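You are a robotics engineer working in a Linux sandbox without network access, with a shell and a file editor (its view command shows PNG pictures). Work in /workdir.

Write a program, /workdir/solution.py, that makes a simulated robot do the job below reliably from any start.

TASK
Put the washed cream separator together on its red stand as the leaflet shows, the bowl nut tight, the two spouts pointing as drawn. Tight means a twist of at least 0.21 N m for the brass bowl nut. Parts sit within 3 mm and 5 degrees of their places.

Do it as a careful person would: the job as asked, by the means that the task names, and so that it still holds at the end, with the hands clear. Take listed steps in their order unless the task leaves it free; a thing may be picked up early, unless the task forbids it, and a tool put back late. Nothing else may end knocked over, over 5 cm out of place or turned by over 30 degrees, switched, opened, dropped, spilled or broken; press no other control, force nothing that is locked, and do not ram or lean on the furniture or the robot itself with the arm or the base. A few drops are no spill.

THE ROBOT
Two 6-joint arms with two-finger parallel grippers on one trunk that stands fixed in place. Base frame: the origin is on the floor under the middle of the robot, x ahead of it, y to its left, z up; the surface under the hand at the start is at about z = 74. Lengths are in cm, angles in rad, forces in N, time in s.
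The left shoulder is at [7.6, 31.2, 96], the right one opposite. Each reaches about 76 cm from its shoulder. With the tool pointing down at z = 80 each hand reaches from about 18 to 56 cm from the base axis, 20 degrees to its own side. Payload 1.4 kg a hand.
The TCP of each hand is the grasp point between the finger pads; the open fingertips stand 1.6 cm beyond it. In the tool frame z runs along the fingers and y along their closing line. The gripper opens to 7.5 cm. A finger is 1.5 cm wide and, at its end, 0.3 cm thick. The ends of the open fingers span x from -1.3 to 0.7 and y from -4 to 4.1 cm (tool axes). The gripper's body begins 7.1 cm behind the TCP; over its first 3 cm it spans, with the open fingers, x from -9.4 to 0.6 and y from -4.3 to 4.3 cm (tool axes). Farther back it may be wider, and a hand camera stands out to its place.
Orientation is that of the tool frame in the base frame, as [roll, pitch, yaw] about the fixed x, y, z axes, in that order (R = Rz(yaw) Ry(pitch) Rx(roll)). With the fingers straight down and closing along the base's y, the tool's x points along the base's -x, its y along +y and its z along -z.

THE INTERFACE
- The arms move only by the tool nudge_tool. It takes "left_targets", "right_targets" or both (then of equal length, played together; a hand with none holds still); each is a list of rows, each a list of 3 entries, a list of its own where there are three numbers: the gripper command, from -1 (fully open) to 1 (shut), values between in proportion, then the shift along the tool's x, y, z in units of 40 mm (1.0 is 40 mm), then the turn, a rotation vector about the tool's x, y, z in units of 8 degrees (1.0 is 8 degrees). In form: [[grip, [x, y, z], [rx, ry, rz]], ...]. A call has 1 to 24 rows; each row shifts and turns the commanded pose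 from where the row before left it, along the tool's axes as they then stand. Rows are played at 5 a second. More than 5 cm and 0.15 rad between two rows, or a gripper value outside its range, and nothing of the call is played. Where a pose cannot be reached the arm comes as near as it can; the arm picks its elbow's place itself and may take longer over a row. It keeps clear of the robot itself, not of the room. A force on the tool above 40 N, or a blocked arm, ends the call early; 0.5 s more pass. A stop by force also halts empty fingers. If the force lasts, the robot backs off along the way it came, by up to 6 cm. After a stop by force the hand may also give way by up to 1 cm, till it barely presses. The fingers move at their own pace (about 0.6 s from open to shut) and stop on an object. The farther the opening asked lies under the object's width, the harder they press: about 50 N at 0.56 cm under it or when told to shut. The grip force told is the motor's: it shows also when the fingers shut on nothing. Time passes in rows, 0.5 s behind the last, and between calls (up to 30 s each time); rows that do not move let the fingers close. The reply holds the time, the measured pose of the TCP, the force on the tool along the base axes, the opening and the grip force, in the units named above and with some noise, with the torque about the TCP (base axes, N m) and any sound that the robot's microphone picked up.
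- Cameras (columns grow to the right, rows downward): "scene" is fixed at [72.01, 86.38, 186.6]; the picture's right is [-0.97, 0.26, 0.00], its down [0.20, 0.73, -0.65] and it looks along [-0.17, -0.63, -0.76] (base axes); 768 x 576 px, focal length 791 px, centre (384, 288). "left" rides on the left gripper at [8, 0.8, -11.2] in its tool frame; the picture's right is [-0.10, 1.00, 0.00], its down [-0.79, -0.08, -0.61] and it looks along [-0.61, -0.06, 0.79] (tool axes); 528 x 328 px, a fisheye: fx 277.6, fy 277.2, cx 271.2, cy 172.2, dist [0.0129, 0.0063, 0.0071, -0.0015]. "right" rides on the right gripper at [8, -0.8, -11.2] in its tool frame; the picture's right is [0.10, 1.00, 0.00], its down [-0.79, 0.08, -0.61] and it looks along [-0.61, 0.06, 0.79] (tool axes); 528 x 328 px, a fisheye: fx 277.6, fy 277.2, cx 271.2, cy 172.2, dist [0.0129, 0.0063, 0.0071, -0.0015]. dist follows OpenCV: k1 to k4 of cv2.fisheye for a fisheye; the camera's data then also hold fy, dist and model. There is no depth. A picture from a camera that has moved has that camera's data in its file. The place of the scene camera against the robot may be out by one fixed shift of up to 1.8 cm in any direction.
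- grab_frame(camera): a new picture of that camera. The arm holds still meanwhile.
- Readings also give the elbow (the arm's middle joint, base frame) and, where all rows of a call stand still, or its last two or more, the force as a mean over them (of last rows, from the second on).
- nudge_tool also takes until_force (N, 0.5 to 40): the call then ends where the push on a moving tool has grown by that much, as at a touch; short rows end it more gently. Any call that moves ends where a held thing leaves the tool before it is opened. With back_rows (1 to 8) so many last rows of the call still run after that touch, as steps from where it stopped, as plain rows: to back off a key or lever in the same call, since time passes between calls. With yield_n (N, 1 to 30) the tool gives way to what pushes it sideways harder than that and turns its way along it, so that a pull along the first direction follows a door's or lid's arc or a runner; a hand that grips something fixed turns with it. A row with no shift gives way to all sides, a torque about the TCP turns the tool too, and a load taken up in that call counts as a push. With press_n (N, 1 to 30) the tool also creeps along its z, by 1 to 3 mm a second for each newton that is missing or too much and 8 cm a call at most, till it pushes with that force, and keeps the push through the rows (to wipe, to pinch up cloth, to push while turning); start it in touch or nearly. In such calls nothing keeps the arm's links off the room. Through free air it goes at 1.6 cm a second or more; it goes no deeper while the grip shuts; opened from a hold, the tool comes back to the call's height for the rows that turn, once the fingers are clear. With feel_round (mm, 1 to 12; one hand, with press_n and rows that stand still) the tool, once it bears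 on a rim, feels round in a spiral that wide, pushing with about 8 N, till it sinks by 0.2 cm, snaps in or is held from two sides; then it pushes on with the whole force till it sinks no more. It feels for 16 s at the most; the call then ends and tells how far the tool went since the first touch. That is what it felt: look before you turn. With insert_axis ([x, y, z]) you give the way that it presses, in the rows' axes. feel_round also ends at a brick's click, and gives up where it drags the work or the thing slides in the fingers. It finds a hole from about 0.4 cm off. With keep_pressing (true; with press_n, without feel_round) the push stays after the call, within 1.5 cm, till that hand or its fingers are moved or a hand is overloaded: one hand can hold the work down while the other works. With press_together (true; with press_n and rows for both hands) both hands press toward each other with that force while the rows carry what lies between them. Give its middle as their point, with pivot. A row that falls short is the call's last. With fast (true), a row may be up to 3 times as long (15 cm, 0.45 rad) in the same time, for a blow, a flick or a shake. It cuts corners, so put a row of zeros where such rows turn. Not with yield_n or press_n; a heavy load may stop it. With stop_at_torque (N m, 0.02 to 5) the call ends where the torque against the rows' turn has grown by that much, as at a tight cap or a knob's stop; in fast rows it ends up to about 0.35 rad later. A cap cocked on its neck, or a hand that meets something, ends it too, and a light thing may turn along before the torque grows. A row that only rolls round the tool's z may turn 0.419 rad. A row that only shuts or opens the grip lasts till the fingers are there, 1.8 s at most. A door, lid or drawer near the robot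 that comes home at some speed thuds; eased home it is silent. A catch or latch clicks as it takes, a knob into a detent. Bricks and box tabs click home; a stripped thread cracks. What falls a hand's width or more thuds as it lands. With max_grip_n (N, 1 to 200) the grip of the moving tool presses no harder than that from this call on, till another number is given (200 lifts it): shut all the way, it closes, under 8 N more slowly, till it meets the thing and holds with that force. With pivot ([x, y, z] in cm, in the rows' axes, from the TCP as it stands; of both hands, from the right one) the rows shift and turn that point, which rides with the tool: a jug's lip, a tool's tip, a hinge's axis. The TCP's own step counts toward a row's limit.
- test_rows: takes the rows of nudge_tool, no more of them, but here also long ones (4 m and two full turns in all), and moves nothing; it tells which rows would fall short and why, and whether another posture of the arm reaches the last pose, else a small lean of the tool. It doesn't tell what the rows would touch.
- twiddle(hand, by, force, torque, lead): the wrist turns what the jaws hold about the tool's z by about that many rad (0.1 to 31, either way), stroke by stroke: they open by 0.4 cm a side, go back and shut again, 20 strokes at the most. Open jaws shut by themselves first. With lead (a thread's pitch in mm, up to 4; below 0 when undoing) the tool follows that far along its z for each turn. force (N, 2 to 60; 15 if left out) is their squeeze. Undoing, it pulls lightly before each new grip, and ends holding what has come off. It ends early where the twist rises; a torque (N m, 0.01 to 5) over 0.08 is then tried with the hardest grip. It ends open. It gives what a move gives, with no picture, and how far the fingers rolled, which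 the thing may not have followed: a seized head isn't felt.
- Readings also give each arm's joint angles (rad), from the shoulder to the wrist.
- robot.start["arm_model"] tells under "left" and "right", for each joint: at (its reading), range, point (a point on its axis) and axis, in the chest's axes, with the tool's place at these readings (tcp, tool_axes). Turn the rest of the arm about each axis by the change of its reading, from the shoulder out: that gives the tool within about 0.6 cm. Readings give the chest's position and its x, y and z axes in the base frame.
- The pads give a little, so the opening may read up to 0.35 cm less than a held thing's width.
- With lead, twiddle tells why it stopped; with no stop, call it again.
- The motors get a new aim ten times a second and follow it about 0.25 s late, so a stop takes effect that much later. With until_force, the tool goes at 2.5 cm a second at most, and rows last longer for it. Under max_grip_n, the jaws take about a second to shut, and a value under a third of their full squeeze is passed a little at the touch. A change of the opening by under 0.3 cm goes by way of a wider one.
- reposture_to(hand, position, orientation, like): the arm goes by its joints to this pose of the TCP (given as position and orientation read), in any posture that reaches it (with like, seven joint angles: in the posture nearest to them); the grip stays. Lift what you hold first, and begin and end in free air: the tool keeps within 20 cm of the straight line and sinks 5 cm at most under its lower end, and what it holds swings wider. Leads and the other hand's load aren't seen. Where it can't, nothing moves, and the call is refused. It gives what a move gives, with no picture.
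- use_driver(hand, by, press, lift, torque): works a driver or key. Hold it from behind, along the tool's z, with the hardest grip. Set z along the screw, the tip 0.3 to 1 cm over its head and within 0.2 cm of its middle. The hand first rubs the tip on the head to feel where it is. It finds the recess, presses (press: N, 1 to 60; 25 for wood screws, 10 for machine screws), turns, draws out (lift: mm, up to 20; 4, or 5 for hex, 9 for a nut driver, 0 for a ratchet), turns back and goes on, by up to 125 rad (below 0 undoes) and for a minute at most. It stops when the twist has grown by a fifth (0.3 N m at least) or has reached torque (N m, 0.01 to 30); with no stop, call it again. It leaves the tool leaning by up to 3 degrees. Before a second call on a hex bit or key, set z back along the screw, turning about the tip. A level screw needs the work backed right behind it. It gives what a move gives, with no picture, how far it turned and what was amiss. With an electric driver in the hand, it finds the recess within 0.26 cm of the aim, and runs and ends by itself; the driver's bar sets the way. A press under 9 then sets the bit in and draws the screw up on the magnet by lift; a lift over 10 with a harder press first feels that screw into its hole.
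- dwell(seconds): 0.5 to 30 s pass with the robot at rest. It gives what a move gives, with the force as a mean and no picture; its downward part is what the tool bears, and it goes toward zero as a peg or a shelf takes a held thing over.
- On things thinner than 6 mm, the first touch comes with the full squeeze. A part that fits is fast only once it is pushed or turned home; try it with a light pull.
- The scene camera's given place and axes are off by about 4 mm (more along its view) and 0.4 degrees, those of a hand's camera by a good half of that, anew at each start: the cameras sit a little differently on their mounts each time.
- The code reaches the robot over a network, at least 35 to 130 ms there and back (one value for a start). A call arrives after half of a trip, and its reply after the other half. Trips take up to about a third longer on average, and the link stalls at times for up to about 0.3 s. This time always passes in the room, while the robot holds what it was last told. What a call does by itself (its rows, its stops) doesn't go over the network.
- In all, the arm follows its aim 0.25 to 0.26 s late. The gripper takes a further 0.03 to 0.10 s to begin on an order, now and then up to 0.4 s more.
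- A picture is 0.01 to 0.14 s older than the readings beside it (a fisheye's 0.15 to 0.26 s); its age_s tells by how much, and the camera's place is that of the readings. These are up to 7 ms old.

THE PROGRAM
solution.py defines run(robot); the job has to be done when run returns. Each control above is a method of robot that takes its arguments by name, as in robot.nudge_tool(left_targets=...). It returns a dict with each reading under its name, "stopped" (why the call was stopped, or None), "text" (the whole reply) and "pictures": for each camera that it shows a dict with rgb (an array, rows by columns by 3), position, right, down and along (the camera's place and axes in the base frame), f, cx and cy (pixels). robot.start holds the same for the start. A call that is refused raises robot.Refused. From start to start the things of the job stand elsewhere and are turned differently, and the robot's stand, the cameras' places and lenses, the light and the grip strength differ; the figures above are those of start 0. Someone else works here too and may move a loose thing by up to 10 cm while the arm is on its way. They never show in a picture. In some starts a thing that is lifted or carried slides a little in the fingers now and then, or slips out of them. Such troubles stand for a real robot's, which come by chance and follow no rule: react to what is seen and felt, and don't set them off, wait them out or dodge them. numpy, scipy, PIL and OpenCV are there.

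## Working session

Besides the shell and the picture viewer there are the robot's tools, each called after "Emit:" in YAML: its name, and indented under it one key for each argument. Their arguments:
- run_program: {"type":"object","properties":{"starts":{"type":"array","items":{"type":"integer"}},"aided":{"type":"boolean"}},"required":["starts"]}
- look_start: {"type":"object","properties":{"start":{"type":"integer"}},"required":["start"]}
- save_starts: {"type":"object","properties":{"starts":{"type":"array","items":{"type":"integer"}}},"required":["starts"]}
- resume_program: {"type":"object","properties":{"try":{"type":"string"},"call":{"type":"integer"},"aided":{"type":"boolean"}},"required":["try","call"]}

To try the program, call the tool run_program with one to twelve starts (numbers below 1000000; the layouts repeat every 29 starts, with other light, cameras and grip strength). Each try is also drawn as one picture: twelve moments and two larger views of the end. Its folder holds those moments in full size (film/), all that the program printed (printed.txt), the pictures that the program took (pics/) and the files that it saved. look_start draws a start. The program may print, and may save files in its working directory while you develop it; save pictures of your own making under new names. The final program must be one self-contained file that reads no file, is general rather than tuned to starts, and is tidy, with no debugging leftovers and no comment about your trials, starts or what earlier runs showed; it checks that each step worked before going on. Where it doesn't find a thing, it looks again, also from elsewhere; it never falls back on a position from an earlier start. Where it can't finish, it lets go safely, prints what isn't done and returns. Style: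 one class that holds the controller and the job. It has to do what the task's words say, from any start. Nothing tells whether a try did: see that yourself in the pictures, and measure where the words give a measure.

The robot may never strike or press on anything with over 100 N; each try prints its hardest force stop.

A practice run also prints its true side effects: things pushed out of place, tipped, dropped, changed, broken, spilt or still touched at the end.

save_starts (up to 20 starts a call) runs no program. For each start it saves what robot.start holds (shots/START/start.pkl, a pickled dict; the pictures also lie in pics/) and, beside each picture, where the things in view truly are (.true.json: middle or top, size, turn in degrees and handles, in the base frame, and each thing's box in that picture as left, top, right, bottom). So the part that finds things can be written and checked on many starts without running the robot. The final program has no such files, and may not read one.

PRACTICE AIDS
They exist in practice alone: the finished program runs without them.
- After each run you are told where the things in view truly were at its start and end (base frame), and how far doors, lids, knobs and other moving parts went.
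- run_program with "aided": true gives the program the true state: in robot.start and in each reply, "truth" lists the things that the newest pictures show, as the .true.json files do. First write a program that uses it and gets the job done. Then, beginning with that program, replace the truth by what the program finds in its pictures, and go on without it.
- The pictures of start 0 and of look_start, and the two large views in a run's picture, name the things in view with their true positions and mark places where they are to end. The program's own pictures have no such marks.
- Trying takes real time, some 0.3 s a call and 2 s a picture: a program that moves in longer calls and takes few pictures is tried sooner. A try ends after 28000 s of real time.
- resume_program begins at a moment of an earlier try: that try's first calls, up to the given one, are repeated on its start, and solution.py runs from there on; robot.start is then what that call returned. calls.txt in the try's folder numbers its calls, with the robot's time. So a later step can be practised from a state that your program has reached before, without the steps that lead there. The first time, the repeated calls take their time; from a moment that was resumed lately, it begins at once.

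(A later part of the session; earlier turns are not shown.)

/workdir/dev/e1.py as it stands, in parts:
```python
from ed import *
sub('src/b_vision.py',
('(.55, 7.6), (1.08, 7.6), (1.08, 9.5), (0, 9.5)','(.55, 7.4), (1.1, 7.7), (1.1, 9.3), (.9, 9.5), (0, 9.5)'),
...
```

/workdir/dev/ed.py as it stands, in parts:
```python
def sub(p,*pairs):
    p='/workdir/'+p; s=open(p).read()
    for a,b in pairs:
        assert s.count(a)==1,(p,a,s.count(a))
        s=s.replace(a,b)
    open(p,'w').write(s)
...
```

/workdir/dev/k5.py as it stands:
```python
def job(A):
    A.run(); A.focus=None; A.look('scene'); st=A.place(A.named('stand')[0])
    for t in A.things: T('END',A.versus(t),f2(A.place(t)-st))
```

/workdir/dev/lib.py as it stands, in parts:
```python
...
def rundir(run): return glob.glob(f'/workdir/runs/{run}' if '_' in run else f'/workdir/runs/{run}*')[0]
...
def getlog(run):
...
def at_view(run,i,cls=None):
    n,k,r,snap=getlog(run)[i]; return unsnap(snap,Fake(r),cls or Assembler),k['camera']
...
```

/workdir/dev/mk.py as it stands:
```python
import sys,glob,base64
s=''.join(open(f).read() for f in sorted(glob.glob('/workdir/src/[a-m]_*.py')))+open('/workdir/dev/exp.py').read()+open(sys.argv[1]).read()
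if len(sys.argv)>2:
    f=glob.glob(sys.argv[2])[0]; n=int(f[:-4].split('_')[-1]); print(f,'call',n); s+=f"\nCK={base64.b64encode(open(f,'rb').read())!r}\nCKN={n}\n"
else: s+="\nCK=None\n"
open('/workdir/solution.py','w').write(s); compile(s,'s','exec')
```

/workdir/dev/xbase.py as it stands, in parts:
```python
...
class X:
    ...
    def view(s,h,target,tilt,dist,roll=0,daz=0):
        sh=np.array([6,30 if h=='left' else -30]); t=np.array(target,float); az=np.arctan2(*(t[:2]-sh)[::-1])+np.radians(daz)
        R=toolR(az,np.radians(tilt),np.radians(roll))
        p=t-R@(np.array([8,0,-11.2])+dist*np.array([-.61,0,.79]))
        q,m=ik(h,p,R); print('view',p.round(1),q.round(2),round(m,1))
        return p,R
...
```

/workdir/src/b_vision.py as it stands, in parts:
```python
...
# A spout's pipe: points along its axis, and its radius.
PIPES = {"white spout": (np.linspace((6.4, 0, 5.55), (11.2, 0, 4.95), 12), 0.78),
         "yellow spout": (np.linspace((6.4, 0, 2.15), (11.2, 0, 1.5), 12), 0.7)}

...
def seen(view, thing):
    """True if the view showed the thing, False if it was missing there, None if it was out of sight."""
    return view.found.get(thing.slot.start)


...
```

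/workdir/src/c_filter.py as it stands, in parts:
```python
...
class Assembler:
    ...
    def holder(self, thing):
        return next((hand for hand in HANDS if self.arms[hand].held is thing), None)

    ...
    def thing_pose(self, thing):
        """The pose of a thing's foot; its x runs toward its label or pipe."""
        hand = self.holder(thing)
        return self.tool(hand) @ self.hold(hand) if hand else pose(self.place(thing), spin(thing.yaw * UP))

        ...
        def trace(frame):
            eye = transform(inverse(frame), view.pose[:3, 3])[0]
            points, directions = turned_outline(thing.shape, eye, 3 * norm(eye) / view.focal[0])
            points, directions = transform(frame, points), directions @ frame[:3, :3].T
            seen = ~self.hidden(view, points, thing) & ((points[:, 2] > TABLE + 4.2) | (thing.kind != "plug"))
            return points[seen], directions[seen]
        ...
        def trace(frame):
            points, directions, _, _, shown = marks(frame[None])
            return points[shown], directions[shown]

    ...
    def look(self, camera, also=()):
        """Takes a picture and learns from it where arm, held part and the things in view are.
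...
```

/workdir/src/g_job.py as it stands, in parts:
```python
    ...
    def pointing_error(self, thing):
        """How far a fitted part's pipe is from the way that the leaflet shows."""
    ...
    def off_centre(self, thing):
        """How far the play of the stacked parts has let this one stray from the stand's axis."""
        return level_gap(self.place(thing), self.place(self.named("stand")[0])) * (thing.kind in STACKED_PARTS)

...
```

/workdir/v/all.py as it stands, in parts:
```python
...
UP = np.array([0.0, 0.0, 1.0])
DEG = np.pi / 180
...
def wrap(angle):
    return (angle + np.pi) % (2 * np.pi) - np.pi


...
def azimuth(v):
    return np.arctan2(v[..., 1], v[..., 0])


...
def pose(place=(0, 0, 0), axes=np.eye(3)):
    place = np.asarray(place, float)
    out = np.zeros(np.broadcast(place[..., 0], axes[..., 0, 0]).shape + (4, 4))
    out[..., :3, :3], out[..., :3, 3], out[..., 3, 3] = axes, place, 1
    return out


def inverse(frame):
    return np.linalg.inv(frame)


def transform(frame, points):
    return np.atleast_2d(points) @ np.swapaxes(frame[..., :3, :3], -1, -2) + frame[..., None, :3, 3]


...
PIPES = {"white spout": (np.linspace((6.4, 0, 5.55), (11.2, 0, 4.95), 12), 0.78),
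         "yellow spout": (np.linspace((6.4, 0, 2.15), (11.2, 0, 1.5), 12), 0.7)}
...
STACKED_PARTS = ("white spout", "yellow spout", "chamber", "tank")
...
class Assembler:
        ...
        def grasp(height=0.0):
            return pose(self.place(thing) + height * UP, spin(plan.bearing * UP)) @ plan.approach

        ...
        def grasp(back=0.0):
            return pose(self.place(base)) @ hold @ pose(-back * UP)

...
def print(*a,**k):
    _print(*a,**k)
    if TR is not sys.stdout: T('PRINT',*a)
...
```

```bash
cd /workdir; cat src/f_motion.py src/g_job.py | tail -n +331; cat dev/y1.py; cat dev/lib.py dev/ed.py
```

```text
            if thing.seated is None:
                self.inspect(thing, self.approach(self.place(thing) + thing.shape.height / 2 * UP, standoff))
        if thing.seated is None:
            if self.lies_about(thing, self.place(thing)) or not thing.guided:
                raise Mishap(f"the {thing.kind} is not seen in its seat")
            self.things.append(thing)
            thing.seated = thing.tries > 1
        return thing.seated

    def put(self, hand, target):
        """Brings the held part to its target and lets go; where it is caught, it tries a little to each side."""
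        thing = self.arms[hand].held
        for aside in ((0, 0), (0, 0), (0.15, 0), (-0.15, 0), (0, 0.15), (0, -0.15)):
            if self.lower(hand, target, aside):
                return self.leave(hand, target)
            rise = TABLE + target.gates[0] + 2 - self.thing_pose(thing)[2, 3]
            self.move(hand, raised(self.tool(hand), rise), pace=0.8)
        raise Mishap(f"the {thing.kind} does not go in")

    def leave(self, hand, target):
        """Lets go of a part that is down at its target, looks how it sits, and raises the hand clear of it."""
        thing = self.arms[hand].held
        if target.carrier and target.kind in LARGE_PARTS:
            self.true_up(hand, target)
        self.let_go(hand, target)
        if thing.fitted:
            thing.guided = True
            self.inspect(thing, hand)
            thing.tries += 1
        top = TABLE + max(target.gates[0], target.seat + thing.shape.height)
        tips = transform(self.tool(hand), FINGERTIP)[0, 2]
        self.move(hand, raised(self.tool(hand), top + 1.5 - tips), pace=1, rest=3, lead="now")

    def set_down(self, hand, step):
        """Puts the held part out of the hand: back on its rest, or on a free spot of the table."""
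        thing = self.arms[hand].held
        spots = [] if thing.kind in RESTS else self.free_spots(thing)
        targets = [self.target(step, spot) for spot in spots or [thing.home]]
        self.put(hand, min(targets, key=lambda target: self.best_yaw(hand, target)[1]))

    def recover(self, step):
        """Frees the hands after a mishap, and looks for a part that has been lost."""
        for hand in HANDS:
            thing = self.arms[hand].held
            if thing and self.holds(hand):
                self.set_down(hand, step)
            elif thing:
                last, target = self.thing_pose(thing)[:3, 3], self.target(step)
                self.let_go(hand, target)
                self.move(hand, raised(self.tool(hand), 3), pace=1)
                if not self.lies_about(thing, last) and level_gap(last, self.centre(target)) < 3:
                    self.things.append(thing)  # it may have fallen into its seat

    # ------------------------------------------------------------ the bowl nut

    def steady_bowl(self, hand, base, hold):
        """Grips the bowl by the flange of its base, so that it cannot spin on the stand."""
        def grasp(back=0.0):
            return pose(self.place(base)) @ hold @ pose(-back * UP)

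        self.arms[hand].grip = -1.0
        self.travel(hand, grasp(6), rest=3)
        self.look(hand)
        self.move(hand, grasp(3.5), pace=0.8, rest=3, lead="now")
        self.look(hand)
        self.settle(hand, grasp(3.5), tolerance=0.1)
        if self.move(hand, grasp(), pace=0.6, lead="now", until_force=18):
            self.settle(hand, grasp(), tolerance=0.15, rounds=1)
        self.shut(hand, FLANGE_GRIP.force)
        if abs(self.width(hand) - FLANGE_GRIP.width) > 0.6:
            raise Mishap("the fingers missed the bowl's flange")
        self.push(hand, -0.5 * UP, until_force=15)

    def nut_rise(self, base, nut):
        """How far the nut still is above the hood."""
        return self.place(nut)[2] - self.place(base)[2] + base.fitted.seat - NUT_HOME

    def screw(self, plan, base, nut):
        """Turns the nut stroke by stroke until it is down and has taken the twist twice running.

        The bowl can rock on the stand, so the strokes keep to the axis that was seen before the first.
        """
        hand, way, stops, higher = plan.hand, GRIPS["nut"][0], 0, 0.0

        def on_nut(shares, height=0.0):
            turns = plan.start - np.asarray(shares, float)[..., None] * plan.stroke
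            return pose(self.place(nut) + (height + higher) * UP, spin(turns * UP)) @ plan.grip

        self.arms[hand].grip = 1 - way.opening / 3.75
        self.travel(hand, on_nut(0, 3), rest=3)
        self.look(hand)
        self.move(hand, on_nut(0), pace=0.6, rest=3, lead="now", until_force=18)
        self.look(hand)
        for _ in range(int(11 * 2 * np.pi / plan.stroke)):
            self.settle(hand, on_nut(0), tolerance=0.2, rounds=1)
            self.shut(hand, NUT_GRIP)
            if not -0.4 < self.width(hand) - way.width < 0.7 or higher > 0.5:
                raise Mishap("the fingers missed the nut")
            if self.width(hand) > way.width + 0.2:  # they are on the hood's neck
                self.open_to(hand, way.opening)
                higher += 0.15
                continue
            self.move(hand, on_nut(np.linspace(0, 1, 13), -0.2), rest=2, lead="now", stop_at_torque=NUT_TWIST)
            twisted = "torque" in (self.readings["stopped"] or "")
            done = wrap(plan.start - bearing_of(self.tool(hand))) / plan.stroke
            self.open_to(hand, way.opening)
            self.state[nut.slot] -= min(NUT_PITCH * done * plan.stroke / (2 * np.pi), self.nut_rise(base, nut)) * UP
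            self.move(hand, on_nut(np.linspace(done, 0, 13)), rest=3)
            stops = stops + 1 if twisted else 0
            if stops >= (2 if self.nut_rise(base, nut) < 0.5 else 4):
                return
        raise Mishap("the nut does not come tight")

    def release_bowl(self, turner, steadier):
        self.open_to(turner, 6)
        self.move(turner, raised(self.tool(turner), 3), pace=1)
        self.park(turner)
        self.push(steadier, 0.5 * UP)
        self.open_to(steadier, 7.5)
        self.move(steadier, self.tool(steadier) @ pose(-6 * UP), pace=0.8, rest=3, lead="now")

    def tighten(self):
        """Screws the nut down with one hand while the other steadies the bowl."""
        base, nut = self.named("base")[0], self.named("nut")[0]
        for _ in range(3):
            plan = self.plan_turning(base)
            turner, steadier = plan.hand, OTHER[plan.hand]
            try:
                self.park(turner)
                self.steady_bowl(steadier, base, plan.hold)
                self.screw(plan, base, nut)
                tight = True
            except Mishap as mishap:
                print(f"Trying again: {mishap}.")
                tight = False
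            self.release_bowl(turner, steadier)
            self.set_place(nut, np.r_[self.place(base)[:2], self.place(nut)[2]], (0.1, 0.1, 0.25), base)
            self.look(steadier)
            if tight and self.nut_rise(base, nut) < 0.35:
                return
        raise Unfinished("the bowl nut could not be tightened")

    # ------------------------------------------------------------ the job

    def carry(self, plan, target, seated=False):
        """Takes a part to its target; one that is seated there already is only eased up and trued."""
        if plan.cost > IMPOSSIBLE:
            raise Mishap(f"no hand can reach the {target.kind}")
        try:
            self.pick(plan, 0.25 if seated else lift_for(plan.thing))
        except Mishap:
            self.failures.append(plan)
            raise
        (self.leave if seated else self.put)(plan.hand, target)

    def bring_nearer(self, thing, step, later):
        """Moves a part that will be awkward to fetch in the later scene to a better place; True if it did so."""
        cost = later.plan(later.same(thing), later.target(step)).cost
        if cost < AWKWARD:
            return False
        relay = self.plan_relay(thing, step, later, self.free_spots(thing))
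        drag = self.plan_drag(thing)
        if min(cost, relay.cost) > 7 and drag.risk < 1.2 and thing.shape.height < 2.5 and not thing.resting:
            self.drag(drag)
        elif relay.cost < cost - 1:
            self.carry(relay.plan, relay.target)
        else:
            return False
        return True

    def fetch_early(self, step):
        """Moves a step's part to a better place while the growing separator does not yet bar the way to it."""
        for _ in range(4):
            try:
                self.recover(step)
                later = self.imagined()
                for earlier in LEAFLET[:LEAFLET.index(step)]:
                    for thing in later.waiting(earlier.kind)[:1]:
                        later.assume(thing, later.target(earlier))
                if not any(self.bring_nearer(self.same(thing), step, later) for thing in later.waiting(step.kind)[:1]):
                    return
            except Mishap as mishap:
                print(f"Trying again: {mishap}.")
        self.recover(step)

    def pointing_error(self, thing):
        """How far a fitted part's pipe is from the way that the leaflet shows."""
        if thing.fitted.turn is None:
            return 0.0
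        stand = self.named("stand")[0]
        for marked in (stand, thing):
            for lookout in range(3):
                if marked.yaw_doubt > DEG:
                    self.look(self.approach(self.place(marked) + 4 * UP, 10 + 5 * lookout))
        if max(stand.yaw_doubt, thing.yaw_doubt) > 20 * DEG:
            raise Unfinished(f"it cannot be seen which way the {thing.kind} has to point")
        return abs(wrap(thing.yaw - stand.yaw - thing.fitted.turn))

    def off_centre(self, thing):
        """How far the play of the stacked parts has let this one stray from the stand's axis."""
        return level_gap(self.place(thing), self.place(self.named("stand")[0])) * (thing.kind in STACKED_PARTS)

    def fit(self, step):
        """Carries out one step of the leaflet, and again as long as the result is not right."""
        for tries in range(9):
            try:
                self.recover(step)
                placed = [thing for thing in self.things if thing.fitted == step]
                thing = (placed or self.loose(step.kind))[0]
                error = self.pointing_error(thing) if placed and self.confirm(thing) else np.pi
                if error < (1.8 + 0.3 * tries) * DEG and self.off_centre(thing) < 0.15 + 0.025 * tries:
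                    return
                if placed or not self.bring_nearer(thing, step, self):
                    self.carry(self.plan(thing, self.target(step)), self.target(step), seated=error < 8 * DEG)
            except Mishap as mishap:
                print(f"Trying again: {mishap}.")
        raise Unfinished(f"the {step.kind} could not be fitted")

    def stand_down(self, step):
        """Puts down what is still held and takes both hands clear."""
        for action in (partial(self.recover, step), *(partial(self.park, hand) for hand in HANDS)):
            try:
                action()
            except (Mishap, Unfinished) as trouble:
                print(f"While clearing away: {trouble}.")

    def review(self):
        """Looks the finished separator over with the hands clear, and names the parts that are not right."""
        for hand in HANDS:
            self.park(hand)
        self.jostle(0.15)
        view = self.look("scene")
        return [thing.kind for thing in self.things if thing.kind in (*STACKED_PARTS, "plug")
                and (seen(view, thing) is False or self.off_centre(thing) > 0.3 or self.pointing_error(thing) > 5 * DEG)]

    def run(self):
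        steps = list(LEAFLET)
        try:
            self.survey()
            for step in LEAFLET[1:]:
                self.fetch_early(step)
            while steps:
                self.fit(steps[0])
                if steps[0].kind == "nut":
                    self.tighten()
                steps.pop(0)
            for step in LEAFLET[-2:]:  # putting the plug in may have shifted the tank
                self.fit(step)
            wrong = self.review()
            print(f"Not sitting right: {', '.join(wrong)}." if wrong else "The cream separator is put together.")
        except (Mishap, Unfinished) as trouble:
            print(f"Stopped: {trouble}. Not done: {', '.join(step.kind for step in steps) or 'the last check'}.")
        self.stand_down((steps or LEAFLET)[0])
from lib import *
from multiprocessing import Pool
class Y(Assembler):
    def sight_mark(s,view,t):
        if t.kind not in PIPES: return super().sight_mark(view,t)
        x=[x for x in s.robot.truth if x[0]==t.kind]; t.yaw_doubt=max(t.yaw_doubt,8*DEG)
        ok=super().sight_mark(view,t)
        if ok and x:
            F=s.thing_pose(t); eye=transform(inverse(F),view.pose[:3,3])[0]
            s.out.append((t.kind,view.camera,'held' if s.holder(t) else 'fit' if t.fitted else 'loose',wrap(azimuth(F[:3,0])-x[0][2])/DEG,eye,t.yaw_doubt/DEG))
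        return ok
def one(s):
    run=f'028_start{s}'; L=getlog(run); out=[]
    lines=open(rundir(run)+'/trace.txt').read().split('\n'); ck={int(l.split()[1]):int(l.split()[2]) for l in lines if l.startswith('CK')}
    for i,(n,k,r,snap) in enumerate(L):
        if n=='grab_frame' and snap and (i<25 or ck[11]<i<ck[15]):
            A,c=at_view(run,i,Y); A.out=[]; A.look(c); out+=[(s,i)+o for o in A.out]
    return out
if __name__=='__main__':
    with Pool(2) as p: R=sum(p.map(one,(0,3,6,12,16,21,28,2,4,7)),[])
    pickle.dump(R,open('../v/yaws.pkl','wb'))
    for kind in PIPES:
        for cam in ('scene','hand'):
            for st in ('loose','held','fit'):
                r=[x for x in R if x[2]==kind and (x[3]=='scene')==(cam=='scene') and x[4]==st]
                if len(r)<4: continue
                e=np.array([x[5] for x in r]); eye=np.array([x[6] for x in r])-(9,0,PIPES[kind][0][6,2]); sl=eye[:,1]/eye[:,2]; k=np.abs(e)<8
                c=np.polyfit(sl[k],e[k],1); print(kind,cam,st,len(r),'out',(~k).sum(),'mean %.2f sd %.2f slope %.2f icpt %.2f res %.2f  sl range %.1f %.1f'%(e[k].mean(),e[k].std(),*c,(e-np.polyval(c,sl))[k].std(),sl.min(),sl.max()))
import pickle,json,glob,sys,time,os
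sys.path.insert(0,'/workdir/dev')
from mont import mont
_s=''.join(open(f).read() for f in sorted(glob.glob('/workdir/src/[a-m]_*.py')))+open('/workdir/dev/exp.py').read().replace("open('trace.txt','w',buffering=1)","sys.stdout")
open('/workdir/v/all.py','w').write(_s)
exec(compile(_s,'/workdir/v/all.py','exec'))
def shot_truth(s):
    out=[]
    for f in glob.glob(f'/workdir/shots/{s}/pics/*.true.json'):
        for t in truth_list(json.load(open(f))['things']):
            if not any(o[0]==t[0] and np.linalg.norm(o[1]-t[1])<1 for o in out): out.append(t[:3])
    return out
def overlay(A,view,sc=2,gam=.7,things=None):
    im=cv2.resize((255*(view.rgb[...,::-1]/255.)**gam).astype(np.uint8),None,fx=sc,fy=sc,interpolation=cv2.INTER_CUBIC)
    for t in things or A.things:
        P,_=A.tracer(view,t)(A.thing_pose(t))
        for u in np.round((project(view,P)+.5)*sc-.5).astype(int): im[u[1],u[0]]=(255,0,255)
    return im
def rundir(run): return glob.glob(f'/workdir/runs/{run}' if '_' in run else f'/workdir/runs/{run}*')[0]
_L={}
def getlog(run):
    if run not in _L:
        _L.clear(); f=open(rundir(run)+'/log.pkl','rb'); L=pickle.load(f)
        if not isinstance(L,list):
            L=[L]
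            try:
                while 1: L.append(pickle.load(f))
            except Exception: pass
        _L[run]=L
    return _L[run]
class Fake:
    n0=0; count=0; truth=[]; views=[]
    def __init__(s,r): s.r=r; s.truth=truth_list(r.get('truth',[]))
    def grab_frame(s,camera): return s.r
def at_view(run,i,cls=None):
    n,k,r,snap=getlog(run)[i]; return unsnap(snap,Fake(r),cls or Assembler),k['camera']
def replay_views(run):
    for i,(n,k,r,snap) in enumerate(getlog(run)):
        if n=='grab_frame' and snap: yield (i,*at_view(run,i))
def bright(im,g=.6): return (255*(im[...,::-1]/255.)**g).astype(np.uint8)
def sub(p,*pairs):
    p='/workdir/'+p; s=open(p).read()
    for a,b in pairs:
        assert s.count(a)==1,(p,a,s.count(a))
        s=s.replace(a,b)
    open(p,'w').write(s)
def between(p,a,b,new):
    p='/workdir/'+p; s=open(p).read(); i=s.index(a); j=s.index(b,i) if b else len(s)
    open(p,'w').write(s[:i]+new+s[j:])
```

```bash
cd /workdir/dev; cat > y2.py <<'E'
from lib import *
from multiprocessing import Pool
import copy as _c
BASE={k:(v[0].copy(),v[1]) for k,v in PIPES.items()}
class Y(Assembler):
    def sight_mark(s,view,t):
        if t.kind not in PIPES: return super().sight_mark(view,t)
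        x=[x for x in s.robot.truth if x[0]==t.kind]; t.yaw_doubt=max(t.yaw_doubt,8*DEG)
        y0,d0=t.yaw,t.yaw_doubt; h=s.holder(t); g0=s.arms[h].grasp.copy() if h else None
        for dz in (-.3,-.15,.15,0):
            t.yaw,t.yaw_doubt=y0,d0
            if h: s.arms[h].grasp=g0.copy()
            PIPES[t.kind]=(BASE[t.kind][0]+dz*UP,BASE[t.kind][1])
            ok=super().sight_mark(view,t)
            if ok and x:
                F=s.thing_pose(t); eye=transform(inverse(F),view.pose[:3,3])[0]
                s.out.append((t.kind,view.camera,'held' if h else 'fit' if t.fitted else 'loose',wrap(azimuth(F[:3,0])-x[0][2])/DEG,eye,t.yaw_doubt/DEG,dz))
        return ok
def one(s):
    run=f'028_start{s}'; L=getlog(run); out=[]
    lines=open(rundir(run)+'/trace.txt').read().split('\n'); ck={int(l.split()[1]):int(l.split()[2]) for l in lines if l.startswith('CK')}
    for i,(n,k,r,snap) in enumerate(L):
        if n=='grab_frame' and snap and (ck[11]<i<ck[15]):
            A,c=at_view(run,i,Y); A.out=[]; A.look(c); out+=[(s,i)+o for o in A.out]
    return out
if __name__=='__main__':
    with Pool(2) as p: R=sum(p.map(one,(0,3,6,12,16,21,28,2,4,7)),[])
    pickle.dump(R,open('../v/yaws2.pkl','wb'))
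    for kind in PIPES:
      for cam in ('scene','hand'):
        for dz in (-.3,-.15,0,.15):
                r=[x for x in R if x[2]==kind and (x[3]=='scene')==(cam=='scene') and x[4]!='loose' and x[8]==dz]
                if len(r)<4: continue
                e=np.array([x[5] for x in r]); eye=np.array([x[6] for x in r])-(9,0,PIPES[kind][0][6,2]); sl=eye[:,1]/eye[:,2]; k=np.abs(e)<8
                c=np.polyfit(sl[k],e[k],1); print(kind,cam,dz,len(r),'out',(~k).sum(),'mean %.2f sd %.2f slope %.2f icpt %.2f res %.2f  sl range %.1f %.1f'%(e[k].mean(),e[k].std(),*c,(e-np.polyval(c,sl))[k].std(),sl.min(),sl.max()))
E
grep -n "def sight_mark" -A42 ../src/c_filter.py; time python y2.py
```

```text
364:    def sight_mark(self, view, thing):
365-        """Measures which way a thing's label or pipe points; True if it shows."""
366-        frame, eye = self.thing_pose(thing), view.pose[:3, 3]
367-
368-        def marks(frames):
369-            eyes = transform(inverse(frames), eye)[:, 0]
370-            mark = mark_outline(thing.kind, eyes)
371-            points, _, on, beside = transform(frames, mark)
372-            hidden = behind_turned(thing.shape, mark[0].reshape(-1, 3), np.repeat(eyes, mark.shape[2], 0))
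373-            shown = ~(hidden | self.hidden(view, points.reshape(-1, 3), thing)).reshape(len(frames), -1)
374-            return points, mark[1] @ np.swapaxes(frames[:, :3, :3], 1, 2), on, beside, shown
375-
376-        def trace(frame):
377-            points, directions, _, _, shown = marks(frame[None])
378-            return points[shown], directions[shown]
379-
380-        turns = wrap(np.arange(240) * 1.5 * DEG)
381-        frames = frame @ pose(axes=spin(turns[:, None] * UP))
382-        points, directions, on, beside, shown = marks(frames)
383-        pixels, normals, _ = outline_in(view, points.reshape(-1, 3), directions.reshape(-1, 3))
384-        colours = colour_map(view, "brass" if thing.kind == "yellow spout" else "white")
385-        merits = (edge_strength(view, pixels, normals).reshape(shown.shape)
386-                  + 0.6 * (sample(colours, project(view, on)) - sample(colours, project(view, beside))))
387-        merits = (merits * shown).mean(1)
388-        expected = np.abs(turns) < 3 * thing.yaw_doubt + 4 * DEG
389-        if shown[0].mean() > 0.7 and merits.max() > merits[expected].max() + 0.25:
390-            thing.votes = max(thing.votes - 1, 0)
391-            if thing.votes:
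392-                return False
393-            thing.yaw_doubt, expected = np.pi, True
394-        best = np.argmax(merits * expected)
395-        spread = np.diag(np.r_[[0.04] * 3, 0.4 * DEG, 0.4 * DEG, 3 * DEG] ** 2)
396-        fit = merits[best] > 0.6 and fit_outline(view, trace, frames[best], spread)
397-        if not fit or fit.score < 0.35:
398-            return False
399-        turn, doubt = wrap(azimuth(fit.pose[:3, 0]) - azimuth(frame[:3, 0])), fit.covariance[5, 5] + (0.6 * DEG) ** 2
400-        gain = thing.yaw_doubt ** 2 / (thing.yaw_doubt ** 2 + doubt)
401-        thing.yaw, thing.yaw_doubt = thing.yaw + gain * turn, max(np.sqrt(gain * doubt), 0.5 * DEG)
402-        thing.votes += thing.kind == "stand"  # it stays as it is, so one view does not outvote many
403-        if self.holder(thing):
404-            self.arms[self.holder(thing)].grasp @= pose(axes=spin(gain * turn * UP))
405-        return True
406-
white spout scene -0.3 171 out 1 mean -0.67 sd 0.87 slope -2.29 icpt 0.06 res 0.45  sl range -1.6 1.3
white spout scene -0.15 175 out 1 mean -0.46 sd 0.58 slope -1.34 icpt -0.04 res 0.40  sl range -1.6 1.3
white spout scene 0 176 out 1 mean -0.25 sd 0.42 slope -0.48 icpt -0.10 res 0.38  sl range -1.6 1.3
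white spout scene 0.15 177 out 1 mean -0.03 sd 0.42 slope 0.18 icpt -0.09 res 0.41  sl range -1.6 1.3
white spout hand -0.3 65 out 2 mean -3.05 sd 1.33 slope -1.92 icpt -0.46 res 1.02  sl range -2.0 2.3
white spout hand -0.15 67 out 2 mean -1.79 sd 0.92 slope 0.05 icpt -1.87 res 0.91  sl range -2.0 14.0
white spout hand 0 74 out 2 mean -0.71 sd 0.66 slope -0.07 icpt -0.61 res 0.65  sl range -5.5 13.9
white spout hand 0.15 62 out 2 mean 0.09 sd 0.40 slope -0.02 icpt 0.12 res 0.40  sl range -2.0 14.0
yellow spout scene -0.3 67 out 0 mean 0.28 sd 0.73 slope -1.46 icpt -0.25 res 0.39  sl range -1.4 0.7
yellow spout scene -0.15 68 out 0 mean -0.05 sd 0.45 slope -0.51 icpt -0.23 res 0.40  sl range -1.4 0.7
yellow spout scene 0 68 out 0 mean -0.36 sd 0.44 slope 0.45 icpt -0.20 res 0.40  sl range -1.4 0.7
yellow spout scene 0.15 69 out 0 mean -0.67 sd 0.70 slope 1.36 icpt -0.19 res 0.41  sl range -1.4 0.7
yellow spout hand -0.3 83 out 0 mean 0.16 sd 0.84 slope -0.02 icpt 0.13 res 0.84  sl range -3.8 1.5
yellow spout hand -0.15 87 out 0 mean -0.94 sd 1.09 slope 0.45 icpt -0.34 res 0.94  sl range -3.8 1.6
yellow spout hand 0 84 out 0 mean -1.99 sd 1.63 slope 0.96 icpt -0.71 res 1.09  sl range -3.7 1.5
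yellow spout hand 0.15 77 out 2 mean -3.12 sd 2.09 slope 1.57 icpt -0.98 res 1.08  sl range -3.7 1.4
real	7m0.442s
user	12m53.925s
sys	0m20.211s
```

```bash
cd /workdir/dev; python - <<'E'
from ed import *
sub('src/b_vision.py',('(6.4, 0, 5.55), (11.2, 0, 4.95)','(6.4, 0, 5.68), (11.2, 0, 5.08)'),('(6.4, 0, 2.15), (11.2, 0, 1.5)','(6.4, 0, 1.95), (11.2, 0, 1.3)'))
sub('src/g_job.py',('''        return [thing.kind for thing in self.things if thing.kind in (*STACKED_PARTS, "plug")
                and (seen(view, thing) is False or self.off_centre(thing) > 0.3 or self.pointing_error(thing) > 5 * DEG)]
''','''        visible = [thing for thing in self.things if thing.kind in (*STACKED_PARTS, "plug")]
        return [thing.kind for thing in visible
                if seen(view, thing) is False or self.off_centre(thing) > 0.3 or self.pointing_error(thing) > 5 * DEG]
'''))
E
python lint.py; awk 'length>120{print FILENAME":"FNR}' ../src/*.py; python mk.py k5.py
```

```text
unused opening in arm_spheres
unused shoulder in arm_spheres
unused elbow in arm_spheres
unused xx in make_view
unused xy in make_view
unused yy in make_view
unused view in colour_share
unused colours in colour_share
unused points in colour_share
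unused tips in grip_poses
unused aside in grip_poses
unused kind in named
unused thing in forget
unused self in behind_robot
unused but in hidden
unused sinks in sight_held
unused also in look
unused wishes in approach
unused but in gaps
unused self in around
unused step in set_down
unused view in review
never used __init__
lines 2078
```

```bash
cd /workdir; cat src/d_find.py src/e_plan.py
```

```text
    # ------------------------------------------------------------ finding things

    def discover(self, view, kind, place):
        """Adds a thing that this view shows at this place; it shares the doubt about that camera."""
        self.locate(view)
        thing = self.add_thing(kind, place, (0.4, 0.4, 0.03))
        ray = place - view.pose[:3, 3]
        slopes = (np.outer(ray / ray[2], UP) - np.eye(3)) @ self.camera_slopes(view, place)[:3]
        slopes[:, thing.slot] = np.eye(3)
        self.spread[thing.slot] = slopes @ self.spread
        self.spread[:, thing.slot] = self.spread @ slopes.T
        return thing

    def agreement(self, views, source, kind, place):
        """How much all the views that show this place look like a thing of this kind standing there."""
        shape, total, weight = SHAPES[kind], 0.2, 0.5
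        nearby = place + np.mgrid[-0.6:0.7:0.15, -0.6:0.7:0.15, :1].reshape(3, -1).T
        for view in views:
            if view is source or (any(view.found.values()) and any(source.found.values())):
                shown = 1 - self.hidden(view, place + surface_points(shape, 30) + 0.1 * UP, None).mean()
                sharpness = view.focal[0] / norm(place - view.pose[:3, 3])
                share = np.clip(4 * shown - 2.4, 0, 1) * np.clip(sharpness / 2 - 1.4, 0, 1)
                if share > 0:
                    total += share * likeness(view, colour_map(view, LOOKS[kind].colour), shape, nearby).max()
                    weight += share
        return total / weight

    def is_free(self, kind, near, places):
        free = level_gap(places, places if near is None else near) < 16
        for other in self.standing():
            free &= level_gap(places, self.place(other)) > SHAPES[kind].radius + other.shape.radius - 0.6
        return free

    def missing(self, kind):
        return NEEDED[kind] - len(self.named(kind))

    def search(self, views, kinds=LOOKS, least=0.58, near=None):
        """Adds the missing things that these views show, anywhere or within reach of a shove from near."""
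        finds = []
        for view in views:
            for other in views:
                self.locate(other)
            for kind in filter(self.missing, kinds):
                for foot in {LOOKS[kind].foot} if near is None else {LOOKS[kind].foot, 0}:
                    places = likely_places(view, kind, foot, partial(self.is_free, kind, near))
                    finds += [(self.agreement(views, view, kind, find.place), kind, view, find.place)
                              for find in places[:2 * self.missing(kind) + 3] if find.merit > least]
            # Plain cases are settled at once; doubtful ones wait for all the views.
            sure = least if view is views[-1] else 0.76
            for merit, kind, source, place in sorted(finds, key=lambda find: -find[0]):
                if merit > sure and self.missing(kind) and self.is_free(kind, near, place):
                    thing = self.discover(source, kind, place)
                    for other in sorted(views, key=lambda other: other is not source):
                        self.examine(other, [thing])

    def note_bare_table(self, view):
        pixels = project(view, SPOTS)
        green = sample(colour_map(view, "table"), pixels[None])[0] > 0.5
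        self.bare_table |= green & ~self.behind_robot(view, SPOTS)

    def look_round(self, lookouts):
        """Pictures from each hand, at these swings from the stand's direction, tilts and stand-offs."""
        views = []
        for hand in HANDS:
            stands = [self.place(stand) for stand in self.named("stand")] or [np.array([48.0, 0, TABLE])]
            way = stands[0] - arm_base(hand)
            for swing, tilt, standoff in lookouts:
                swing = max(azimuth(way) * SIDE[hand] + swing * DEG, -65 * DEG)
                goal = self.around(hand, swing, np.clip(np.hypot(*way[:2]) - standoff, 27, 45), 101, tilt * DEG)
                if self.risk(hand, goal[None], 7.5)[0] < 0.9:
                    self.travel(hand, goal, rest=3)
                    views.append(self.look(hand))
            self.park(hand)
        return views

    def survey(self):
        """Finds the stand and the parts."""
        views = [self.take_view("scene", self.robot.start["pictures"]["scene"])]
        for hand in HANDS:
            self.park(hand)
        views.append(self.look("scene"))
        self.search(views, ["stand"])
        self.search(views, ["chamber", "yellow spout", "float"], least=0.7)
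        views += self.look_round(LOOKOUTS[0])
        self.search(views)
        for view in views:
            self.note_bare_table(view)
        self.loose("stand")

    def find_again(self, view, thing):
        """Searches for a thing that this view missed, and for any neighbours that went with it."""
        views, near = [view, self.look("scene")], self.place(thing).copy()
        for other in self.standing():
            sightings = [seen(each, other) for each in views]
            if other is thing or (False in sightings and True not in sightings and not other.fitted):
                self.forget(other)
        self.search(views, near=near)

    def approach(self, point, standoff=12):
        """Points the hand that gets there best at a place, so that its camera sees it from close by."""
        standoffs, tilts = standoff + np.array([0, 8, 16])[:, None, None], np.arange(-20, 56, 10) * DEG
        tools = pose(point, tool_axes(BEARINGS[:, None], tilts)) @ pose(-standoffs[..., None] * UP)
        wishes = 0.05 * standoffs + 0.4 * np.abs(tilts)
        costs = np.array([penalty(self.risk(hand, tools, 7.5, carrying=None, alone=True)) + wishes
                          + 0.3 * wrap(bearing_of(tools) - azimuth(point - arm_base(hand))) ** 2
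                          + 0.01 * level_gap(self.tool(hand)[:3, 3], point) for hand in HANDS])
        side, *best = np.unravel_index(costs.argmin(), costs.shape)
        hand = HANDS[side]
        self.park(OTHER[hand])
        self.arms[hand].grip = -1.0
        self.travel(hand, tools[tuple(best)], rest=3)
        return hand

    def look_near(self, place):
        """Searches for missing things round a place."""
        for hand in HANDS:
            self.park(hand)
        self.search([self.look("scene"), self.look(self.approach(place, 22))], near=place)

    def loose(self, kind):
        """The things of this kind that are still to be fitted; looks from elsewhere until there is one."""
        for lookouts in (None, *LOOKOUTS):
            if lookouts:
                self.search(self.look_round(lookouts) + [self.look("scene")], least=0.5)
            if self.waiting(kind):
                return self.waiting(kind)
        raise Unfinished(f"the {kind} is nowhere to be seen")

    # ------------------------------------------------------------ planning

    def gaps(self, points, but=None, table=True):
        """How far points are from the things, their rests and the table."""
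        x, y, z = points.reshape(-1, 3).T.copy()
        gaps = z - (TABLE if table else 0)
        standing = [thing for thing in self.standing() if thing is not but]
        for shape, place in [(thing.shape, self.place(thing)) for thing in standing] + self.all_rests():
            near = np.flatnonzero((np.abs(y - place[1]) < shape.radius + 7) & (z < place[2] + shape.height + 7))
            radii = np.hypot(x[near] - place[0], y[near] - place[1])
            gaps[near] = np.minimum(gaps[near], gap_to(shape, radii, z[near] - place[2]))
        gaps = gaps.reshape(points.shape[:-1])
        for thing in standing:
            if thing.kind in PIPES:
                axis, radius = PIPES[thing.kind]
                gaps = np.minimum(gaps, gap_to_spheres(points, transform(self.thing_pose(thing), axis), radius))
        return gaps

    def risk(self, hand, tools, opening, carrying=False, alone=False):
        """How close each pose comes to the arm's limits or to an obstacle: 0 is well clear, 1 just passable."""
        joints, spare = self.joints(hand, tools, rounds=4)
        margin = np.minimum(joints - JOINT_LOW, JOINT_HIGH - joints).min(-1)
        risk = np.max([closeness(margin, 0.05, 0.3), closeness(joints[..., 2], LEAST_BEND + 0.1, 0.8),
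                       closeness(spare, 0.8, 3)], 0)
        reachable = risk < 2
        tools, arm, other = tools[reachable], self.arms[hand], OTHER[hand]
        centres, radii, is_finger = arm_spheres(hand, tools, opening)
        least, ample = np.where(is_finger, 0.03, 0.5), np.where(is_finger, 0.4, 2.0)
        if carrying is not False:
            least, ample = least + 0.4, ample + 2.5
        if carrying:
            load = transform(tools @ self.hold(hand), outer_points(arm.held.kind))
            centres = np.concatenate([centres, load], -2)
            radii, least, ample = (np.pad(v, (0, load.shape[-2]), constant_values=fill)
                                   for v, fill in ((radii, 0.2), (least, 0.4), (ample, 3)))
        outside = norm(np.maximum(np.maximum(PLATFORM[0] - centres, centres - PLATFORM[1]), 0))
        own_root = (level_gap(centres, arm_base(hand)) - radii)[..., radii < ARM_RADIUS]
        terms = [closeness(self.gaps(centres) - radii, least, ample).max(-1, initial=0),
                 closeness(outside - radii, 0, 2).max(-1, initial=0), closeness(own_root, 8.5, 12).max(-1, initial=0),
                 risk[reachable]]
        if not alone:
            terms.append(crowding(centres, radii, arm_spheres(other, self.tool(other), self.width(other))))
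        risk[reachable] = np.max(terms, 0)
        return risk

    def target(self, step, spot=None):
        """Where a step's part is to go: onto its carrier, or for the time being onto a spot of the table."""
        stand = self.named("stand")[0]
        target = Record(**vars(step), step=step, spot=spot, carrier=(self.named(step.onto) or [stand])[0],
                        yaw=None if step.turn is None else stand.yaw + step.turn)
        if spot is not None:
            target.seat, target.drop = spot[2] - TABLE, max(0.1, step.drop)
            target.gates = (max(RESTS[step.kind].height if step.kind in RESTS else 0, target.seat + 1),)
            target.carrier, target.yaw, target.snug = None, None, False
        target.heights = TABLE + np.array([target.seat + target.drop, target.gates[0] + 2])
        return target

    def centre(self, target):
        return self.place(target.carrier) if target.carrier else target.spot

    def station_cost(self, hand, centre, heights, turns, grips, opening):
        """What it costs to have a part at these heights over centre, for each of its turns and each grip."""
        places = np.array([(*centre[:2], height) for height in heights])
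        tools = pose(places[:, None, None], spin(turns[:, None] * UP)[:, None]) @ grips
        risk = self.risk(hand, tools, opening, alone=True).max(0)
        askew = wrap(bearing_of(tools[0]) - azimuth(centre - arm_base(hand)))
        blind = behind_convex(PLATFORM_FACES, transform(tools[-1], HAND_CAMERA).reshape(-1, 3), places[0])
        return penalty(risk) + 0.08 * askew ** 2 + 1.5 * blind.reshape(risk.shape)

    def plan(self, thing, target):
        """The best hand and grip with which to take a thing to a target, and which way the hand then points."""
        place, best = self.place(thing), Record(cost=np.inf)
        turn = 0.0 if target.yaw is None else target.yaw - thing.yaw
        left_to_turn = np.abs(wrap(BEARINGS - BEARINGS[:, None]))[..., None] * (target.yaw is not None)
        for short in (0.0, 1.0, 2.0, 3.0):
            for hand, way in product(HANDS, GRIPS[thing.kind]):
                dislike = 0.5 * short + way.dislike * (0.3 if way.wall and not target.carrier else 1)
                if short > way.wall / 1.8 or dislike > best.cost or level_gap(place, arm_base(hand)) > 82:
                    continue
                grips = grip_poses(way)
                rise = max(lift_for(thing), thing.shape.height - way.floor + 1)
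                taking = self.station_cost(hand, place, place[2] + np.array([0, rise]), BEARINGS,
                                           grip_poses(way, short), way.opening)
                putting = self.station_cost(hand, self.centre(target), target.heights, BEARINGS + turn, grips,
                                            way.opening)
                for failure in self.failures:
                    if (failure.thing.kind, failure.hand) == (thing.kind, hand):
                        taking += 0.4 * (np.abs(wrap(BEARINGS - failure.bearing)) < 15 * DEG)[:, None]
                tilts = np.resize(TILTS, len(grips))
                costs = (taking[:, None] + putting + 0.4 * (tilts - 30 * DEG) ** 2 + 1.5 * (tilts > way.steepest)
                         + dislike + 0.5 * (left_to_turn > 0.01) + 0.6 * left_to_turn)
                bearing, _, index = np.unravel_index(costs.argmin(), costs.shape)
                if costs.min() < best.cost:
                    best = Record(cost=costs.min(), hand=hand, thing=thing, way=way, bearing=BEARINGS[bearing],
                                  short=short, approach=grip_poses(way, short)[index], grip=grips[index])
            if best.cost < 2:
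                break
        return best

    def free_spots(self, thing):
        """Spots of bare table with room for this thing and the fingers, the handiest first."""
        self.note_bare_table(self.look("scene"))
        bare = np.pad(self.bare_table.reshape(SPOT_GRID).astype(np.uint8), 1)
        room = cv2.distanceTransform(bare, cv2.DIST_L2, 0)[1:-1, 1:-1].ravel() - thing.shape.radius
        span = np.hypot(*outer_points(thing.kind)[:, :2].T).max()
        clearance = np.min([self.gaps(SPOTS + height * UP, thing, table=False) for height in (1, 4)], 0) - span
        reach = np.array([np.abs(level_gap(SPOTS, arm_base(hand)) - 42) for hand in HANDS])
        costs = reach.min(0) + 0.2 * reach.max(0) - 2 * np.minimum(clearance, 6)
        spots = []
        for index in np.argsort(costs):
            if room[index] > 1 and clearance[index] > 1.5 and all(level_gap(SPOTS[index], s) > 8 for s in spots):
                spots.append(SPOTS[index])
        return spots[:10]

    def plan_relay(self, thing, step, later, spots):
        """The best of these spots to take a thing to first; later is the scene when its turn comes."""
        best = Record(cost=np.inf)
        for spot in spots:
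            twin, target = later.imagined(), self.target(step, spot)
            twin.assume(twin.same(thing), target)
            onward = twin.plan(twin.same(thing), twin.target(step)).cost
            if onward < AWKWARD:
                plan = self.plan(thing, target)
                if plan.cost + onward < best.cost:
                    best = Record(cost=plan.cost + onward, plan=plan, target=target)
        return best

    def plan_drag(self, thing):
        """The best way to set the shut fingertips on a low part's top and draw it toward an arm."""
        place, best = self.place(thing), Record(risk=np.inf, thing=thing)
        axes = tool_axes(BEARINGS[:, None, None], TILTS[-13:-3, None]) @ spin(np.outer((-30, 0, 30), UP) * DEG)
        for hand in HANDS:
            pull = 4.5 * heading(azimuth(arm_base(hand) - place))
            tools = pose((thing.shape.height + 0.4) * UP + 0.1 * pull, axes.reshape(-1, 3, 3)) @ pose(-FINGERTIP)
            risks = self.risk(hand, pose(place + [0 * UP, 3 * UP, pull])[:, None] @ tools, 0, alone=True).max(0)
            if risks.min() < best.risk and self.gaps(place + pull + UP, thing, table=False) > thing.shape.radius:
                best = Record(risk=risks.min(), thing=thing, hand=hand, tool=tools[risks.argmin()], pull=pull)
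        return best

    def best_yaw(self, hand, target):
        """The yaw at which the part, as it lies in the fingers, is best put down, and what that costs."""
        arm = self.arms[hand]
        offsets = np.arange(-180, 180, 5) * DEG
        costs = self.station_cost(hand, self.centre(target), target.heights, offsets + (target.yaw or 0),
                                  inverse(self.hold(hand))[None], arm.way.opening)[:, 0]
        wishes = (target.yaw is not None) * (0.8 * (np.abs(offsets) > 0.01) + 0.6 * np.abs(offsets))
        best = np.argmin(costs + wishes)
        return offsets[best] + (target.yaw or 0), costs[best]

    def plan_turning(self, base):
        """The best way for one hand to steady the bowl by its flange while the other turns the nut in strokes."""
        best, way, turns = Record(cost=np.inf), GRIPS["nut"][0], spin(BEARINGS[:, None] * UP)[:, None]
        grips = grip_poses(way)[2::2]
        for short, hand in product((0.0, 0.7, 1.4, 2.1), HANDS):
            if best.cost < 3 + short and hand == HANDS[0]:
                break
            holds = pose(self.place(base), turns) @ grip_poses(FLANGE_GRIP, short)[-2:]
            holding = self.risk(OTHER[hand], np.array([holds, holds @ pose(-5 * UP)]), 7.5, alone=True).max(0)
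            tools = pose(np.r_[self.place(base)[:2], TABLE + NUT_HOME], turns) @ grips
            turning = self.risk(hand, np.array([tools, raised(tools, 3)]), way.opening, alone=True).max(0)
            centres, radii, _ = arm_spheres(hand, tools[turning < 1.2], way.opening)
            for hold, risk in zip(holds[holding < 1.5], holding[holding < 1.5]):
                if penalty(risk) + 1.5 * short > best.cost:
                    continue
                risks = turning.copy()
                near = crowding(centres, radii, arm_spheres(OTHER[hand], hold, 7.5))
                risks[turning < 1.2] = np.maximum(turning[turning < 1.2], near)
                for steps in range(2, 13):
                    worst = np.max([np.roll(risks, k, 0) for k in range(steps + 1)], 0)
                    costs = penalty(risk) + 1.5 * short + 2 * penalty(worst) + 12 / steps
                    start, index = np.unravel_index(costs.argmin(), costs.shape)
                    if costs.min() < best.cost:
                        best = Record(cost=costs.min(), hand=hand, hold=pose(-self.place(base)) @ hold,
                                      grip=grips[index], start=BEARINGS[start], stroke=BEARINGS[steps])
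        return best

    def route(self, hand, start, goal):
        """The legs of the safest short way between two poses, and its highest risk."""
        base, top = arm_base(hand), max(start[2, 3], goal[2, 3])

        def drawn_in(end, height, back):
            out = (end[:3, 3] - base) * [1, 1, 0]
            back = np.clip(norm(out) - 30, 0, back)
            return pose((height - end[2, 3]) * UP - back * unit(out)) @ end

        def leg(first, last, swung=False):
            key = first.round(4).tobytes(), last.round(4).tobytes(), swung
            if key not in known:
                poses = sweep(hand, first, last) if swung else line(first, last)
                known[key] = Record(poses=poses, length=leg_length(poses), risks=None)
            return known[key]

        known, routes = {}, []
        for rise, back, manner in product((0, 3, 6, 10, 15), (0, 5, 12, 25, 99), ("slant", "upright", "low")):
            first, last = (drawn_in(end, rise + (min(top, max(end[2, 3], 98)) if manner == "low" else top), back)
                           for end in (start, goal))
            over_start, over_goal = (drawn_in(end, top + rise if manner == "upright" else end[2, 3], 0)
                                     for end in (start, goal))
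            middle = leg(first, last, back == 99)
            legs = [leg(start, over_start), leg(over_start, first), middle, leg(last, over_goal), leg(over_goal, goal)]
            routes.append([part for part in legs if part.length > 0.01] or [middle])
        best = Record(cost=np.inf)
        for legs in sorted(routes, key=lambda legs: sum(part.length for part in legs)):
            cost = 0.05 * sum(part.length for part in legs)
            for part in sorted(legs, key=lambda part: (part.risks is None, part.length)):
                if part.risks is None and cost < best.cost:
                    part.risks = self.risk_under_way(hand, part.poses[::int(np.clip(36 / (part.length + 0.1), 1, 4))])
                cost += np.inf if part.risks is None else part.length * penalty(part.risks).mean()
            if cost < best.cost:
                best = Record(cost=cost, legs=[part.poses for part in legs],
                              risk=max(part.risks.max() for part in legs))
        ends = self.risk_under_way(hand, np.array([start, goal])).max()
        if best.risk > max(0.7, min(ends, 1) + 0.02):
            best = self.ease(hand, np.concatenate(best.legs))
        best.clear = best.risk < max(1.2, ends + 0.15)
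        return best

    def risk_under_way(self, hand, tools):
        return self.risk(hand, tools, self.width(hand), carrying=self.arms[hand].held and True)

    def ease(self, hand, poses):
        """Bends a way here and there, in the arm's joints, where that makes it safer."""
        def rate(joints):
            risks = self.risk_under_way(hand, arm_chain(hand, joints)[0])
            lengths = norm(np.diff(joints, axis=-2) * JOINT_LEVERS)
            return lengths * (0.05 + penalty(np.maximum(risks[..., 1:], risks[..., :-1]))), risks

        joints, dice, best = joints_for(hand, poses)[0], np.random.default_rng(len(poses)), Record(cost=np.inf)
        for count in range(60):
            marks = np.r_[0, np.cumsum(norm(np.diff(joints, axis=0) * JOINT_LEVERS))]
            even = np.linspace(0, marks[-1], int(marks[-1] / 2) + 5)
            joints = vector(*(np.interp(even, marks, angles) for angles in joints.T))
            costs, risks = rate(joints)
            if costs.sum() < best.cost:
                best = Record(cost=costs.sum(), legs=[arm_chain(hand, joints)[0]], risk=risks.max())
            if best.risk < max(0.6 + 0.01 * count, risks[0] + 0.01, risks[-1] + 0.01):
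                break
            middle = dice.choice(len(costs), p=costs / costs.sum())
            piece = joints[max(middle - dice.integers(3, 25), 0):middle + dice.integers(4, 25)]
            bump = np.sin(np.linspace(0, np.pi, len(piece)))[:, None]
            bends = bump * dice.normal(size=(6, 1, 6)) * dice.uniform(0.02, 0.25) * len(piece) / JOINT_LEVERS
            trials = np.array([piece, np.linspace(piece[0], piece[-1], len(piece)), *(piece + bends), *(piece - bends)])
            piece[:] = trials[rate(trials)[0].sum(1).argmin()]
        return best
```

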